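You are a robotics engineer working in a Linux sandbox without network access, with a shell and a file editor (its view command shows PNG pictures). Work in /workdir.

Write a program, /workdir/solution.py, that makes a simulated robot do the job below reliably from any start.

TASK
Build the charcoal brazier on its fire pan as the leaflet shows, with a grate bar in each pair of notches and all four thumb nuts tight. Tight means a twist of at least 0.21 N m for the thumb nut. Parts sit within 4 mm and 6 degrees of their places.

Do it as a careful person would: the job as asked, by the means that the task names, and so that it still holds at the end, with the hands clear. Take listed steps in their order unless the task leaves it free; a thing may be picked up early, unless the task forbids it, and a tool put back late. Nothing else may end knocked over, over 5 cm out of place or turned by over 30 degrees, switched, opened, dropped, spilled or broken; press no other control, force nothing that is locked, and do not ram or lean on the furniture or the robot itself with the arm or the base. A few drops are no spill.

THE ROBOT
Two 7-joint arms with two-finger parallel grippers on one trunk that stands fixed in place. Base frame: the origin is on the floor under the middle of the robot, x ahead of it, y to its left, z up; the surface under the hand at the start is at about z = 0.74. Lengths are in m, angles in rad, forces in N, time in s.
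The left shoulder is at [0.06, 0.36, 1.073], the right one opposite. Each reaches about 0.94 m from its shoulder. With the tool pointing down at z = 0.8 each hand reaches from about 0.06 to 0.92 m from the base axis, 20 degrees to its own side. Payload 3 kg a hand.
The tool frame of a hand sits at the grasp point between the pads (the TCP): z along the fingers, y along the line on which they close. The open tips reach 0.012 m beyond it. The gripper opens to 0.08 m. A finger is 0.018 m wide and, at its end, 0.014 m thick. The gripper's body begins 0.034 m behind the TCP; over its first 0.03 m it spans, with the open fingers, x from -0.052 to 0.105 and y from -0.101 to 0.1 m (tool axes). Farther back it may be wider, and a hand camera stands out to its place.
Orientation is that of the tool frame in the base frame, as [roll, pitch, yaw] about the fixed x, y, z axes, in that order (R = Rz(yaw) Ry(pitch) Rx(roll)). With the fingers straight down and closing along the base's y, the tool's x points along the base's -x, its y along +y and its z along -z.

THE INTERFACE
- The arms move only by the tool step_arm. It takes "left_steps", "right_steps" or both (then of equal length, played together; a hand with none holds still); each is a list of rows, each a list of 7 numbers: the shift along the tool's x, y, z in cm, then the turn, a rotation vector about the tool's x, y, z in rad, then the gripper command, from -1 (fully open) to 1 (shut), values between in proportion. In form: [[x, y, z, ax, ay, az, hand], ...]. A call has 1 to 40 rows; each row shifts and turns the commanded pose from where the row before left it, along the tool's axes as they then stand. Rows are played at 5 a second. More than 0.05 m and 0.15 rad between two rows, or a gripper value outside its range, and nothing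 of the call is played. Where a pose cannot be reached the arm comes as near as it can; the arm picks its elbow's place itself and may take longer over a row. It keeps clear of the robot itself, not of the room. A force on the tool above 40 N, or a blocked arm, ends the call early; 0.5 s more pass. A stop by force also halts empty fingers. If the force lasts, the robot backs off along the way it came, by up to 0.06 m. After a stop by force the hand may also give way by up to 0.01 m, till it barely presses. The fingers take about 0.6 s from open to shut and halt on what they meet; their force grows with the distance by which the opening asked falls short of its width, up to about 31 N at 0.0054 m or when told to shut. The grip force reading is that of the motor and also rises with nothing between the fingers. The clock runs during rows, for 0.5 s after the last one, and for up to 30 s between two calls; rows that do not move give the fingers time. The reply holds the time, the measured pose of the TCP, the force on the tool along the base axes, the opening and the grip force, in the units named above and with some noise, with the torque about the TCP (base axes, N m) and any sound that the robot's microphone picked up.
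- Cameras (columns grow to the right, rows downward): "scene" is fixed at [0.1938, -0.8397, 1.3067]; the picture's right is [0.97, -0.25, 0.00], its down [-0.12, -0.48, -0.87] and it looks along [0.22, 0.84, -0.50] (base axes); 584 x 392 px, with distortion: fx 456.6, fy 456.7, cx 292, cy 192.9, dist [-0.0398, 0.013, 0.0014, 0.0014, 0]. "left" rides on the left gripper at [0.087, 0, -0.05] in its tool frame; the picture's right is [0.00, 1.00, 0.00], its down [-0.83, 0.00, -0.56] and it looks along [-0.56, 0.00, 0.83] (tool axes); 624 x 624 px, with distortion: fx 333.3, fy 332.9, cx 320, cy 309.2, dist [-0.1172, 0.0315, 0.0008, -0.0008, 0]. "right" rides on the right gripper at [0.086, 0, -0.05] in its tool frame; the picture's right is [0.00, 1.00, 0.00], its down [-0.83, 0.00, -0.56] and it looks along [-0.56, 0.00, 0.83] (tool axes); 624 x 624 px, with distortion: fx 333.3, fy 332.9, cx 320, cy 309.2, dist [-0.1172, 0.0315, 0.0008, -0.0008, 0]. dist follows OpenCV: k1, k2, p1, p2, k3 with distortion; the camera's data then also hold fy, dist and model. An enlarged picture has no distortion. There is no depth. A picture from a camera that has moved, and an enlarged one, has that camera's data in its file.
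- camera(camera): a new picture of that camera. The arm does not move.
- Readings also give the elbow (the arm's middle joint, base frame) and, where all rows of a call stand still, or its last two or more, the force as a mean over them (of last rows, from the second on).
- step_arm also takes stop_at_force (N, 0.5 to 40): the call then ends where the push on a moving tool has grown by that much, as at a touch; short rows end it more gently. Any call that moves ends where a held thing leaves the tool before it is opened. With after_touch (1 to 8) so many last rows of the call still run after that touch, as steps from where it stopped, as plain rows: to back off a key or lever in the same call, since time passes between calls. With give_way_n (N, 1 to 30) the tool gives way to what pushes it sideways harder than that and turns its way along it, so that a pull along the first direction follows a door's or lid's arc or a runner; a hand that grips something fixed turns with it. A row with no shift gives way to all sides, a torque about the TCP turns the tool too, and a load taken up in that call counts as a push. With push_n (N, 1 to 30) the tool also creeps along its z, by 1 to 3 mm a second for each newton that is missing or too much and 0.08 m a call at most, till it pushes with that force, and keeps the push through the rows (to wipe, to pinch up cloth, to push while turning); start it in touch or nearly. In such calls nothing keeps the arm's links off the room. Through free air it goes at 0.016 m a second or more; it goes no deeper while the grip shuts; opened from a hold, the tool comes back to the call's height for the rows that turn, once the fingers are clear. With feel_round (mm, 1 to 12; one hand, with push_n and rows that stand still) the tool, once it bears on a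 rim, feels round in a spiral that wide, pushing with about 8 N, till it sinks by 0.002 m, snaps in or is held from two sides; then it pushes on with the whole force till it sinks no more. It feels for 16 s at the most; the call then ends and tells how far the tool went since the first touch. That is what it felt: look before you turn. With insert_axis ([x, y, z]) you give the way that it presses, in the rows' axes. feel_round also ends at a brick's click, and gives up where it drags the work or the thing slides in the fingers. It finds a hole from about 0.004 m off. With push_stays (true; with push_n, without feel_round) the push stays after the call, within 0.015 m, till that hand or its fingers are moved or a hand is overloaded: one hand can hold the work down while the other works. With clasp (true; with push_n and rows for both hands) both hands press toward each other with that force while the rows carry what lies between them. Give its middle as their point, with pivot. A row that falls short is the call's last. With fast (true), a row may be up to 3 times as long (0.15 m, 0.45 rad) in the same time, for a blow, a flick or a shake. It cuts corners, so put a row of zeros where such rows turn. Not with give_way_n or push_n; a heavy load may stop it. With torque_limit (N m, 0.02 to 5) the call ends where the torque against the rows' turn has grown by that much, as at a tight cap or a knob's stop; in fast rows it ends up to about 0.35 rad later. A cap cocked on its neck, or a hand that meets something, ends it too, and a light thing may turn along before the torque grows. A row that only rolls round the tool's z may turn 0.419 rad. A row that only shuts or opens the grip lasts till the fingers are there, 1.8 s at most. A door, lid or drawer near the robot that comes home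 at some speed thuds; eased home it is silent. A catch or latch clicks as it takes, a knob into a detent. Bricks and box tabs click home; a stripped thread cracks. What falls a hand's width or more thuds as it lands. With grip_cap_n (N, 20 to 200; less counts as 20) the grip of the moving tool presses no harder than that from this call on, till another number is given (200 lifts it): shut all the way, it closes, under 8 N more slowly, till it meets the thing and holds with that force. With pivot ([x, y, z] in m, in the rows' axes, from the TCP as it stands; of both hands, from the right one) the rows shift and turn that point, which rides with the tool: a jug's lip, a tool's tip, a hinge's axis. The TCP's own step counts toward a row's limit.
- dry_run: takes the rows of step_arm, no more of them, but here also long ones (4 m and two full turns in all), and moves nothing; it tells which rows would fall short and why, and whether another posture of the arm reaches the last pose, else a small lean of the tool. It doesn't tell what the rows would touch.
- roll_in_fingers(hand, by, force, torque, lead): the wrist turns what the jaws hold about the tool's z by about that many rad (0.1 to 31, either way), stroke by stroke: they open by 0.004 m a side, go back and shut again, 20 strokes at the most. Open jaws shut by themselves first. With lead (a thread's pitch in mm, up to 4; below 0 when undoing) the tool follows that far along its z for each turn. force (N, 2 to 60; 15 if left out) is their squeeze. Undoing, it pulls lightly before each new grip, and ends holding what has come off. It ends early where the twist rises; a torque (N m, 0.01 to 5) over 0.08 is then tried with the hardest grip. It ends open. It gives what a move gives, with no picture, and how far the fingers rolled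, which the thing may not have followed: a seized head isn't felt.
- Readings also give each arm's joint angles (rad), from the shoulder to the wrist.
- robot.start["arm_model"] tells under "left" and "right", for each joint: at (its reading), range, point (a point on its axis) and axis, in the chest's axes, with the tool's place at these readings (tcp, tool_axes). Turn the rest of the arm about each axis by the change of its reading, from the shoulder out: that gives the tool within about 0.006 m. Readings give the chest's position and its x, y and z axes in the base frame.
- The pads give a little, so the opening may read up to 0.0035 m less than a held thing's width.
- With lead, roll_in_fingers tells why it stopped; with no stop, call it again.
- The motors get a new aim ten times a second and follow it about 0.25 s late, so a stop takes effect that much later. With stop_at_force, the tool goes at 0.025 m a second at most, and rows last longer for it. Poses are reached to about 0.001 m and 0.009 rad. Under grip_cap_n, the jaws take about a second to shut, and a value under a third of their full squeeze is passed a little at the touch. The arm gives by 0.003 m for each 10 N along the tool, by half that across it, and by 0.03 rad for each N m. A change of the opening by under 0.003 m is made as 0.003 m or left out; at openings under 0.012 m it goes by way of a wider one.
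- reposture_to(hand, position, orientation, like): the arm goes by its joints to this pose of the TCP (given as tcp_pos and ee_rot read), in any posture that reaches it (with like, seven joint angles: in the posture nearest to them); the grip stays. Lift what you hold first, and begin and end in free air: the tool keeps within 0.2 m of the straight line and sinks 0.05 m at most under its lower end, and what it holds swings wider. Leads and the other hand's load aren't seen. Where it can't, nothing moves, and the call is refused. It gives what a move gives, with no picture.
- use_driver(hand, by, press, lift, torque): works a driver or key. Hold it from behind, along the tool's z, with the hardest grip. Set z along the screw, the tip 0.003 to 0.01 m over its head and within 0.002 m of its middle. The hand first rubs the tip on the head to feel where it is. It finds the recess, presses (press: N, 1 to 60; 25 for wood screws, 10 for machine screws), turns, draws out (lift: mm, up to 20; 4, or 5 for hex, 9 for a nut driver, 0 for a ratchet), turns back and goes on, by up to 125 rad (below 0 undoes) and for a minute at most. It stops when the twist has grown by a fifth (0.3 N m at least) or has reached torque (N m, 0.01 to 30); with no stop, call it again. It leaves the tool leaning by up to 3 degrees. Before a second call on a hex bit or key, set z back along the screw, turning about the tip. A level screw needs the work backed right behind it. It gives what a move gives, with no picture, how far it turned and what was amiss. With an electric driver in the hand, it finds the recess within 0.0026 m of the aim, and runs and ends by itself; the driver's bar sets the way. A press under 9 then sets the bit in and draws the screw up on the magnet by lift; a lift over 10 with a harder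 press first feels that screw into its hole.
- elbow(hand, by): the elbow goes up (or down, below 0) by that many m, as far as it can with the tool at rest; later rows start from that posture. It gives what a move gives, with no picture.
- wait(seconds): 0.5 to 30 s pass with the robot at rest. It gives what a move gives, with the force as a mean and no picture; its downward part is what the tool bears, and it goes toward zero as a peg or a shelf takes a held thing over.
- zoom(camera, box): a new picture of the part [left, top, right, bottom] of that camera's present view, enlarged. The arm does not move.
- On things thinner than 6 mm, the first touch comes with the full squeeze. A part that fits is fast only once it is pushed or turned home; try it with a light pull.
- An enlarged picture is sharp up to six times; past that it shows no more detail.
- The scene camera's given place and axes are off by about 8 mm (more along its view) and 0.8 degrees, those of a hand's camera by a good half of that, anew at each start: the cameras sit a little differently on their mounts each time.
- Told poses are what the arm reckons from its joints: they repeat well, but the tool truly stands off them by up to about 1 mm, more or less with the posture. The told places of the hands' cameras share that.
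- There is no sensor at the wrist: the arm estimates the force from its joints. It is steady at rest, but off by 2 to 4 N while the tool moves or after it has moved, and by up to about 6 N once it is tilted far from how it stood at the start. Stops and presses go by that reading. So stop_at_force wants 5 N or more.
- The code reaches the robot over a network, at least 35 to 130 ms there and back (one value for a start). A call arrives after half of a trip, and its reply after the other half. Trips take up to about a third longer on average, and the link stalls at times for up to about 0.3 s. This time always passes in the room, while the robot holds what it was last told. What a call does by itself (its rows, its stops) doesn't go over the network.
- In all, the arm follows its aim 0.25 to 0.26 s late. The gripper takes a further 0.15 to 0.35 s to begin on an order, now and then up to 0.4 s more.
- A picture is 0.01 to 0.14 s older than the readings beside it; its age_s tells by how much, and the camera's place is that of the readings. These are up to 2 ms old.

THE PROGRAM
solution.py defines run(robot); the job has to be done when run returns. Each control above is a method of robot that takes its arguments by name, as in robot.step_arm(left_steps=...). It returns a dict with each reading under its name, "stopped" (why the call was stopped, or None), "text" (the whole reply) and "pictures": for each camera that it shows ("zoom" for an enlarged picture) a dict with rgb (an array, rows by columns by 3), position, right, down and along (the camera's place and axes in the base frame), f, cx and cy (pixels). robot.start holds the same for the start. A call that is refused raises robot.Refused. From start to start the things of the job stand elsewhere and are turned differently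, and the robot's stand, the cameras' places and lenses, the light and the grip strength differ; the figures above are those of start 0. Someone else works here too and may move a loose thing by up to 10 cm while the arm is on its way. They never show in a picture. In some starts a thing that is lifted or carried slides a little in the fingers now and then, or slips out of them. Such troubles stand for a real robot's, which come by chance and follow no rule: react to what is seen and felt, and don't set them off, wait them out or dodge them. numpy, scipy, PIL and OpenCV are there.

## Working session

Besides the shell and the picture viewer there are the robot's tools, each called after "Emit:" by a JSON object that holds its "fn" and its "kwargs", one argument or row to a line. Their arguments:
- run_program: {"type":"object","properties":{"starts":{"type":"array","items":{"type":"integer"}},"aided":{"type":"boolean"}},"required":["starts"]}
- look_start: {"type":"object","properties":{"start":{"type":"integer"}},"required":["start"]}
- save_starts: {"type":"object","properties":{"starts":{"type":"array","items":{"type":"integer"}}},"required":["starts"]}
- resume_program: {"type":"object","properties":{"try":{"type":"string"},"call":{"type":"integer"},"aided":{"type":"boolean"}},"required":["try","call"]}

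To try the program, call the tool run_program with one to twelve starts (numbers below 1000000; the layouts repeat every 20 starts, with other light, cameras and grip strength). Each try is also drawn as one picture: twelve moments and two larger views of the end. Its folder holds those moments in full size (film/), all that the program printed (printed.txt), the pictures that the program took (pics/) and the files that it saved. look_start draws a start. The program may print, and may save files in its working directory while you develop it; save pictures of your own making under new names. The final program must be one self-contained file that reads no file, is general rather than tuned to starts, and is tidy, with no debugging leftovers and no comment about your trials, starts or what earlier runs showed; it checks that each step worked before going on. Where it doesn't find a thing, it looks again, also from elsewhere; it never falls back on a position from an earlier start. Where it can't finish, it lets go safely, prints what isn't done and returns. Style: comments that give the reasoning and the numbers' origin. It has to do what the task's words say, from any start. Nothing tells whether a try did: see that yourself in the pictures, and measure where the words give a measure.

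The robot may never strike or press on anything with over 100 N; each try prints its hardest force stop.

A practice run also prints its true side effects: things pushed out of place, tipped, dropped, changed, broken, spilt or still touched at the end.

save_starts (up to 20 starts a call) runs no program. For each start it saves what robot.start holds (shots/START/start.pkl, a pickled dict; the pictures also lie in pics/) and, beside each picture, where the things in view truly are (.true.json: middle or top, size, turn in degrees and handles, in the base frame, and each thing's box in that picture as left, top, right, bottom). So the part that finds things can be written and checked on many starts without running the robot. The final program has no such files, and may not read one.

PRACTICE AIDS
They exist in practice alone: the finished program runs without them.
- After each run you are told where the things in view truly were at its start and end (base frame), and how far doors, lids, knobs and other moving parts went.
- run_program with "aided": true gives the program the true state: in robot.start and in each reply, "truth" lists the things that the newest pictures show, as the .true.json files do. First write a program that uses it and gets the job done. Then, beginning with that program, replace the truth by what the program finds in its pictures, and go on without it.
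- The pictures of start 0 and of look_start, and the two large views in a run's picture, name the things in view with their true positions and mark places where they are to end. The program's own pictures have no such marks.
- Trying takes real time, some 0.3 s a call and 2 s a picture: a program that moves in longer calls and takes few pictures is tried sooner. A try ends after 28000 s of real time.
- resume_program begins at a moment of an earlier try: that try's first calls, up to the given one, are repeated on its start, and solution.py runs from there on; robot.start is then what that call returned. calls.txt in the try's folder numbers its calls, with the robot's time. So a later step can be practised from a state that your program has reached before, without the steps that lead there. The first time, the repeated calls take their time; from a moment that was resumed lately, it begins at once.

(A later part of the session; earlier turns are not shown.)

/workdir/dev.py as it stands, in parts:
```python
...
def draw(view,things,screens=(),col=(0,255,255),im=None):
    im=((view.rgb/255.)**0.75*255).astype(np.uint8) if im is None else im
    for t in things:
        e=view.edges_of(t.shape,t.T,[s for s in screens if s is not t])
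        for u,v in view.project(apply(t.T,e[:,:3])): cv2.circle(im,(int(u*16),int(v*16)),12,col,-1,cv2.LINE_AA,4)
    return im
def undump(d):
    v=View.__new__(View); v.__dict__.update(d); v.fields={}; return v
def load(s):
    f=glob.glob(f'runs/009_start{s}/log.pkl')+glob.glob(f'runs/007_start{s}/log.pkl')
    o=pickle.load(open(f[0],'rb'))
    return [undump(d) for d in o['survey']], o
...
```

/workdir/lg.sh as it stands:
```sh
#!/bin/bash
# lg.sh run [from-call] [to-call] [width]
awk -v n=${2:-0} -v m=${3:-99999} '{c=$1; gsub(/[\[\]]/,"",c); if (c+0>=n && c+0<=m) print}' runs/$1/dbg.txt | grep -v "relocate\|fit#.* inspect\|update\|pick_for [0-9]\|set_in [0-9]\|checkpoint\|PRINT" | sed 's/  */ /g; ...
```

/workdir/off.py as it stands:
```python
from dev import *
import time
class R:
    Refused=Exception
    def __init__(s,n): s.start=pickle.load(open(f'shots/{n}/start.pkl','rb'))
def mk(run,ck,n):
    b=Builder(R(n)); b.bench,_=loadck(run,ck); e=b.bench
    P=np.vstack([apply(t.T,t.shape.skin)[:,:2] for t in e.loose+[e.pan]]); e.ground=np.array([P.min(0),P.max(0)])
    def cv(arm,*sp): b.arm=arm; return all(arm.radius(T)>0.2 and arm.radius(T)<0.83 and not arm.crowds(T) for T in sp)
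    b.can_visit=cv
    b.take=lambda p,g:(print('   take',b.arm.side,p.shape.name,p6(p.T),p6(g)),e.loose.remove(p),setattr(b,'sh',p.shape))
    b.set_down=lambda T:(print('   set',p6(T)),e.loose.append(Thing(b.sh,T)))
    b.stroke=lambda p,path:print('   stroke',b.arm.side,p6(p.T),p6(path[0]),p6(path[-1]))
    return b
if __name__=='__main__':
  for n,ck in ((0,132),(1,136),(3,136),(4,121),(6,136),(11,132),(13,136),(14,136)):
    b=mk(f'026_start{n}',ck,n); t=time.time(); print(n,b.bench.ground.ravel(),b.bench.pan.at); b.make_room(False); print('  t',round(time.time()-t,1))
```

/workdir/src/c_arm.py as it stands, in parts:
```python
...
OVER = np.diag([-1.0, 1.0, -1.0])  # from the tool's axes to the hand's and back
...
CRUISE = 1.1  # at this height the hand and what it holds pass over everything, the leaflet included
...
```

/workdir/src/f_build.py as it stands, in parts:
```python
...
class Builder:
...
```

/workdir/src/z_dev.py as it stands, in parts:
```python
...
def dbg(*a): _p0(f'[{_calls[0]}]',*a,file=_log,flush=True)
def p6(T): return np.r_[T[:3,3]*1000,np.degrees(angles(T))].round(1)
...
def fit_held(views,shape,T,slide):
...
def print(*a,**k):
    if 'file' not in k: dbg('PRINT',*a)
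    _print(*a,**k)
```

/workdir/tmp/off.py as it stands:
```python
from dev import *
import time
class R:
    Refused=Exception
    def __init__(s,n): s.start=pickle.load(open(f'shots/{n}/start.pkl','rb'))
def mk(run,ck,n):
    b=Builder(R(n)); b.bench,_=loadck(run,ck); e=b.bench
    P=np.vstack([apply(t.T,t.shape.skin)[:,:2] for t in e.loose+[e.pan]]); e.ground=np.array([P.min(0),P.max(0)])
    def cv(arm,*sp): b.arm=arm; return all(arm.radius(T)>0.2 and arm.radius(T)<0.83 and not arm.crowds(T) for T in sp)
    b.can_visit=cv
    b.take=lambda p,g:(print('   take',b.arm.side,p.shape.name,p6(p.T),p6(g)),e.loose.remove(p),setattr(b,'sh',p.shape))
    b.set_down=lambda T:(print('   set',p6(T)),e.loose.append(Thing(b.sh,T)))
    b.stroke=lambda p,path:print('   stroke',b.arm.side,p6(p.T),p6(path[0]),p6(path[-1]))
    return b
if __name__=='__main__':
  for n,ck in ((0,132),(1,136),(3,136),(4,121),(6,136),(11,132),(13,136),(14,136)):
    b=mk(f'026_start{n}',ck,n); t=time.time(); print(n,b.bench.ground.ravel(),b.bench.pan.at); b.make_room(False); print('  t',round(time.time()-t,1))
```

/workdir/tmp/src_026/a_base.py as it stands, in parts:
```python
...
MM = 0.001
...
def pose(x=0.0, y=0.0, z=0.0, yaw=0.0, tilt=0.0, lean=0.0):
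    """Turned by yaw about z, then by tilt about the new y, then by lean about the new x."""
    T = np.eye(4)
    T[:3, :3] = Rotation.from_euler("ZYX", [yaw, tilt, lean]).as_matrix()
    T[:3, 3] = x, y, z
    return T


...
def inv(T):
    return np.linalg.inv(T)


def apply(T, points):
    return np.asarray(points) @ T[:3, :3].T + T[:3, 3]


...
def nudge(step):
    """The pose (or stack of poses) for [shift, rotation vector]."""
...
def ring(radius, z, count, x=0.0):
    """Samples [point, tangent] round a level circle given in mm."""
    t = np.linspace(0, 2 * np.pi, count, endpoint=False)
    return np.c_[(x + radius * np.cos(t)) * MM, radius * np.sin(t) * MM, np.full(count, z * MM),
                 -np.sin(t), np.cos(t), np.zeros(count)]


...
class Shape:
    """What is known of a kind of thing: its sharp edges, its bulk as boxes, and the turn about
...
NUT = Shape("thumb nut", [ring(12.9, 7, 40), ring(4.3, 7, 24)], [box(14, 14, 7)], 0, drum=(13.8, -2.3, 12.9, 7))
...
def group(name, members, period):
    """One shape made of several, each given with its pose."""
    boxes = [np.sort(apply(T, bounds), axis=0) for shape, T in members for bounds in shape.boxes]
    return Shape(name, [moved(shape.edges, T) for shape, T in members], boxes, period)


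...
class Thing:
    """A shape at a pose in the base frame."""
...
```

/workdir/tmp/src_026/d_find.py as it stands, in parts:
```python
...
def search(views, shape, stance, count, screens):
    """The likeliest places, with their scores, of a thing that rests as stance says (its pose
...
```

```bash
cd /workdir && ./lg.sh 030_start10 880 1240 130 | grep -v "unwind\|find_plates" | awk '/held/{if(h++%2)next}1' | head -70
```

```text
[886] take left top rail [475.5 366. -87.7] w 0.0257 g 23.5 F [0.3 0. -4.7]
[889] true in hand [13.1 -0.2 -10.2] tilt 1
[893] measure_pan [450.9 59.6 -0.1] [0.68, 0.57, 0.75, 0.67] #144
[896] true in hand [13.4 -0.6 -9.8] tilt 1
[898] fit#145 held 0.74 [13.8 -9.2] -> [12.5 0.4 -9.5 -0. -0.2 0. ]
[915] probe 0 11.1 [2.3 2.8 -2.3]
[916] lower 7.8 [] [0.2 -0.1 7.8 -0.1 -0.3 0. ] [2.3 -0.1 -1.3]
[917] lower 7.8 [] [0.2 -0.1 7.8 -0.1 -0.3 0. ] [1.2 -0.3 -0.7]
[921] true in hand [13.6 0.4 -9.8] tilt 1
[925] measure_pan [450.8 59.4 -0.1] [0.68, 0.6, 0.75, 0.69] #150
[928] true in hand [13.2 0.3 -10.2] tilt 1
[930] fit#151 held 0.69 [13.1 -9.2] -> [12.9 0.4 -9.1 0.2 -0.5 -0. ]
[947] probe 0 9.8 [2.8 0. -3. ]
[948] lower 7.8 [] [0.1 0.1 7.8 -0.1 -0.1 0.2] [2.2 1.3 -1.6]
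[949] lower 7.8 [] [0.2 0.1 7.8 -0.1 -0.1 0.3] [2.9 0.9 -0.2]
[950] set_in TROUBLE the top rail does not go into its place
[955] lower 0.2 [] [1. 0.1 0.2 -0. -0.2 0.1] [2.8 -0.7 -3.1]
[957] set_down [475.5 366. 744. -87.7 0. 0. ]
[966] measure_pan [450.4 59.3 -0.1] [0.76, 0.68, 0.65, 0.6] #156
[1006] inspect None
[1016] take left top rail [558.9 363.3 -95.3] w 0.0257 g 24.0 F [2.4 0.9 -3.6]
[1019] true in hand [12.4 -0. -10.9] tilt 0
[1023] measure_pan [450.8 59.5 -0.1] [0.69, 0.57, 0.75, 0.68] #164
[1026] true in hand [13. -0.2 -10.6] tilt 0
[1028] fit#165 held 0.79 [13.3 -9.9] -> [11.6 0.2 -10.1 0.1 -0.3 -0. ]
[1045] probe 0 10.6 [1.9 0. -0.8]
[1046] lower 7.7 [] [-0.2 0.2 7.7 0. -0.1 -0. ] [1.7 -0.8 -2.7]
[1047] lower 7.6 [] [-0.1 0.2 7.6 0. -0. -0. ] [3. -0.2 -2.9]
[1051] true in hand [12.9 -0.4 -11.1] tilt 0
[1055] measure_pan [450.8 59.6 -0.1] [0.68, 0.55, 0.74, 0.69] #170
[1058] true in hand [12.1 -0.3 -10.7] tilt 0
[1060] fit#171 held 0.77 [12.4 -9.9] -> [11.9 0.4 -9.8 0. -0.4 -0. ]
[1077] probe 0 10.9 [2.3 -0.1 -3.1]
[1078] lower 7.6 [] [-0.5 0.4 7.6 -0. -0. -0. ] [0.1 2.1 -2.9]
[1079] lower 7.7 [] [-0.5 0.4 7.7 -0. -0. -0. ] [-0.1 0.5 -2.6]
[1080] set_in TROUBLE the top rail does not go into its place
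[1085] lower -0.1 [] [0.9 -0.7 -0.1 0.2 -0.2 -0.1] [2.5 1. 3.2]
[1087] set_down [558.9 363.3 744. -95.3 0. 0. ]
[1096] measure_pan [450.1 59.3 -0.1] [0.75, 0.67, 0.65, 0.58] #176
[1136] inspect None
[1146] take left top rail [476.1 364.3 -87.9] w 0.026 g 23.9 F [2.3 1.1 -5.1]
[1149] true in hand [13.2 -0.4 -9.8] tilt 1
[1153] measure_pan [450.6 59.4 -0.1] [0.67, 0.59, 0.75, 0.68] #184
[1156] true in hand [12.3 -0.5 -10.4] tilt 0
[1158] fit#185 held 0.67 [13.2 -9.1] -> [12.4 0.2 -9.5 0.2 -0.2 -0. ]
[1164] probe 1 25.9 [0.9 0.3 -2.6]
[1181] probe 0 10.6 [2.9 1.1 -3.7]
[1182] lower -0.2 [] [0. -0.3 -0.2 -0.1 -0.4 -0.1] [1.8 0.3 -0.7]
[1192] inspect [-0.5 -1.2 -0. 0.1 -1.3 -0. ]
[1203] take left top rail [557.6 361.3 -95.1] w 0.0257 g 23.3 F [0.8 0.2 -5.3]
[1206] true in hand [12.9 0. -10.4] tilt 0
[1210] measure_pan [450.3 59.5 -0.1] [0.73, 0.64, 0.63, 0.59] #194
[1213] true in hand [12.3 0.2 -10.8] tilt 1
[1215] fit#195 held 0.87 [13.6 -9.2] -> [13.8 -0.9 -9.9 -0. -0.2 -0. ]
[1232] probe 0 10.5 [2.6 0.9 -1.9]
[1233] lower 0.1 [] [-0. 0.1 0.1 0. 0.1 -0.2] [2. 1.7 -4.3]
```

```bash
cd /workdir && cat > off4.py <<'EOF'
import cv2,numpy as np
r='runs/029_start0/'
ims=[cv2.imread(r+f'fit{n:03d}.jpg') for n in (75,83,87,89)]
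ims=[i[:,:i.shape[0]] for i in ims]
cv2.imwrite('tmp/a.jpg',np.hstack([cv2.resize(i,(400,400)) for i in ims]))
EOF
./py off4.py; ls runs/029_start0/*.pkl | grep fit | tail -8
```

```text
runs/029_start0/fit070.pkl
runs/029_start0/fit071.pkl
runs/029_start0/fit080.pkl
runs/029_start0/fit081.pkl
runs/029_start0/fit087.pkl
runs/029_start0/fit088.pkl
runs/029_start0/fit089.pkl
runs/029_start0/fit090.pkl
```

View /workdir/tmp/a.jpg

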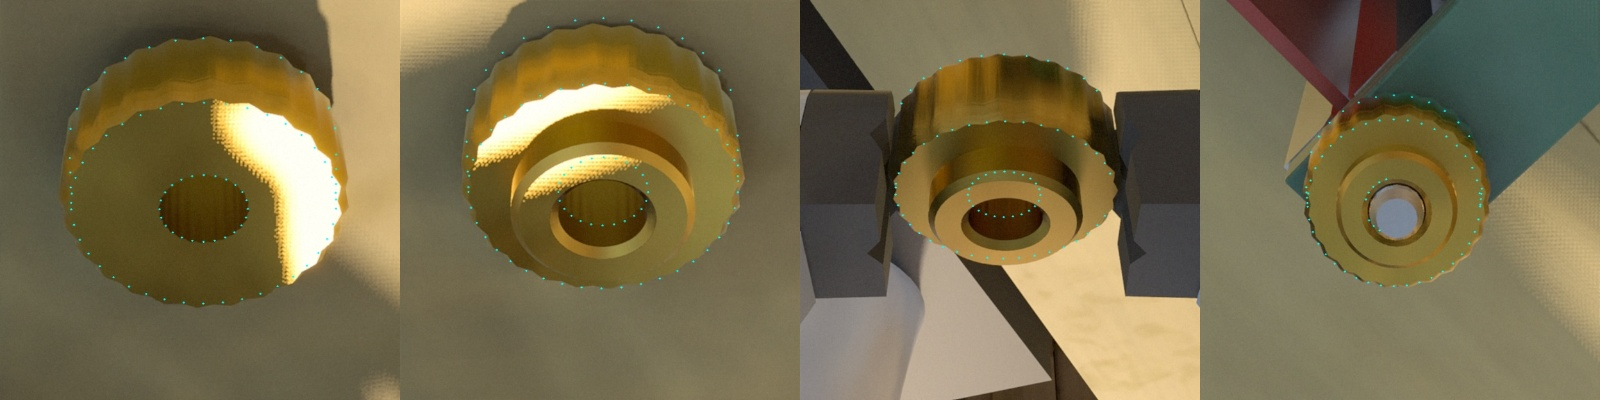

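```bash
cd /workdir && cat > off4.py <<'EOF'
from off import *
UP=Shape('upturned nut',[ring(13.8,2.3,40),ring(8.3,7,28),ring(4.7,7,16)],NUT.boxes,0,drum=(12.9,-7,13.8,2.3))
import re
ims=[]
for run in ('029_start0','030_start5','030_start7','030_start15','030_start11','030_start13'):
    for l in open(f'runs/{run}/dbg.txt'):
        m=re.search(r'fit#(\d+) held',l)
        if not m: continue
        V,name,T,slide,_,_,_,R_,mk_=pickle.load(open(f'runs/{run}/fit{int(m.group(1)):03d}.pkl','rb'))
        if name!='thumb nut' or slide>0.003: continue
        V=[undump(v) for v in V]; R2,m2=fit_held(V,UP,T,4*MM)
        print(run,m.group(1),round(mk_,2),p6(R_)[:3],round(m2,2),p6(R2)[:3])
        if m2>mk_: ims.append(draw(V[0],[Thing(UP,V[0].hand@R2)]))
cv2.imwrite('tmp/a.jpg',np.hstack(ims)[:,:,::-1])
EOF
./py off4.py
cat > off3.py <<'EOF'
from off import *
b=Builder(R(0))
def fk(a,q):
    T=pose(*a.chest); P=[]
    for axis,point,turn in zip(a.model['axis'],a.model['point'],np.array(q)-a.model['at']):
        P.append(apply(T,point)); T=T@pose(*point)@nudge(np.r_[0,0,0,np.array(axis)*turn])@inv(pose(*point))
    H=np.eye(4); H[:3,:3]=np.array(a.model['tool_axes']).T@OVER; H[:3,3]=a.model['tcp']
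    return T@H,np.array(P)
print(np.array(b.arms[0].model['range']).round(2).tolist())
q0=np.array([0.25,0,0,2.1,0,1.0,0.25])
for a in b.arms:
  rg=np.array(a.model['range'])
  for y in (-0.25,0,0.25):
    T=pose(0.5,y,CRUISE,0,a.sign*np.pi/4,-a.sign*np.pi/2)
    def c(q):
        E=inv(T)@fk(a,q)[0]; return np.r_[E[:3,3],0.3*Rotation.from_matrix(E[:3,:3]).as_rotvec(),0.002*(q-q0)]
    r=least_squares(c,q0,bounds=rg.T); print(a.side,y,r.x.round(2),np.abs(r.fun[:6]).max().round(4),fk(a,r.x)[1][[3,4]].round(2).tolist())
EOF
./py off3.py; ./lg.sh 030_start4 135 220 200 | head
```

```text
029_start0 49 0.81 [-0.4  1.1 -9.2] 0.3 [-2.4  1.4 -3.2]
029_start0 58 0.77 [-0.1 -0.5 -5.8] 0.29 [-1.6 -1.1 -0.1]
029_start0 68 0.81 [-1.1  0.7 -8.7] 0.28 [-3.7  0.1 -2.4]
029_start0 87 0.54 [ 3.4  0.4 -9.8] 0.56 [ 2.3  0.2 -5.2]
030_start5 161 0.83 [-1.1 -0.5 -8.1] 0.32 [ 0.8 -0.7 -4.8]
030_start5 170 0.77 [-0.9 -0.8 -6.9] 0.32 [ 2.  -0.8 -5.4]
030_start5 179 0.44 [  3.7   0.7 -12.8] 0.48 [ 2.9  0.4 -8.5]
030_start5 189 0.83 [  0.5  -0.9 -11.6] 0.34 [-3.3 -0.8 -4.4]
030_start7 153 0.74 [-1.6 -0.1 -7.5] 0.31 [ 10.4  -0.4 -14. ]
030_start7 186 0.79 [-0.8  0.2 -7.8] 0.33 [-2.3 -0.2 -2.4]
030_start7 196 0.82 [-1.   0.7 -7.8] 0.32 [-1.7  1.3 -2.9]
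030_start7 208 0.84 [-0.9  0.6 -8.2] 0.37 [-3.8  0.5 -2.1]
030_start15 167 0.73 [-1.2 -0.1 -9. ] 0.34 [ 10.6  -1.2 -15.8]
030_start15 176 0.82 [-1.3  0.1 -6.5] 0.31 [ 1.  -0.  -4.1]
030_start15 186 0.88 [-2.7  0.3 -6.1] 0.3 [ 1.1  0.6 -4.4]
030_start15 196 0.86 [-1.7  0.5 -6. ] 0.35 [ 1.6  0.7 -4. ]
030_start11 189 0.78 [-0.4  0.5 -8.6] 0.28 [ 0.6  0.9 -5.4]
030_start11 198 0.83 [-1. -1. -7.] 0.37 [-4.4 -1.2 -0.2]
030_start11 208 0.79 [-2.   0.9 -8.9] 0.27 [-1.3  1.1 -5.7]
030_start11 228 0.8 [-0.1  0.8 -8.8] 0.26 [ 1.   0.5 -5.9]
030_start13 169 0.85 [-2.2 -0.3 -9.4] 0.31 [-2.9  0.2 -4.5]
030_start13 178 0.83 [-1.5  0.7 -5.4] 0.36 [ 2.1  0.9 -3.5]
030_start13 188 0.85 [-0.8  0.4 -6.7] 0.31 [ 2.1  0.6 -4.7]
030_start13 197 0.87 [-2.9  0.4 -6.6] 0.3 [-3.3  0.4 -3.4]
[[-2.86, 2.86], [-1.73, 1.73], [-2.86, 2.86], [0.1, 3.04], [-2.86, 2.86], [-0.58, 3.12], [-3.65, 2.08]]
left -0.25 [ 0.45  0.43  0.42  1.8   2.06  0.84 -0.12] 0.0 [[0.23, 0.24, 1.33], [0.45, -0.04, 1.17]]
left 0 [ 0.31  0.01  0.07  2.37  1.85  1.31 -0.06] 0.0 [[0.14, 0.33, 1.39], [0.44, 0.21, 1.17]]
left 0.25 [ 0.03 -0.03 -0.27  2.43  1.38  1.73 -0.05] 0.0 [[0.13, 0.38, 1.39], [0.44, 0.46, 1.17]]
right -0.25 [ 0.03 -0.03 -0.28  2.43  1.38  1.73 -1.62] 0.0 [[0.13, -0.38, 1.39], [0.44, -0.46, 1.17]]
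right 0 [ 0.31  0.01  0.07  2.37  1.85  1.31 -1.63] 0.0 [[0.14, -0.33, 1.39], [0.44, -0.21, 1.17]]
right 0.25 [ 0.56  0.42  0.29  1.81  2.08  0.88 -1.67] 0.0001 [[0.22, -0.23, 1.33], [0.44, 0.04, 1.17]]
[143] take left post [415.6 -267.8 -152.2] w 0.0257 g 40.4 F [-0.1 -0.3 0.3]
[146] true in hand [0.1 0.4 -39.7] tilt 1
[150] measure_pan [399.2 160.2 -0. ] [0.72, 0.74, 0.73, 0.71] #7
[153] true in hand [-0.3 0.5 -39.4] tilt 0
[154] fit#8 held 0.88 [0.3 -39.1] -> [-0.7 -0.8 -39.1 -0. -0.2 0.7]
[154] fit#9 held 0.88 [0.3 -39.1] -> [-0.7 -0.8 -39.1 0. -0.2 0.7]
[161] lower 0.2 [] [-0.2 -0.4 0.2 -0.1 -0.2 -0.1] [0.2 -0.4 1.5]
[171] inspect [-0.1 -0.4 -0. -0. 0. 0. ]
[176] unwind right
[188] take right post [248.8 40.7 144. ] w 0.0257 g 39.7 F [0.6 -0.8 -0.9]
```

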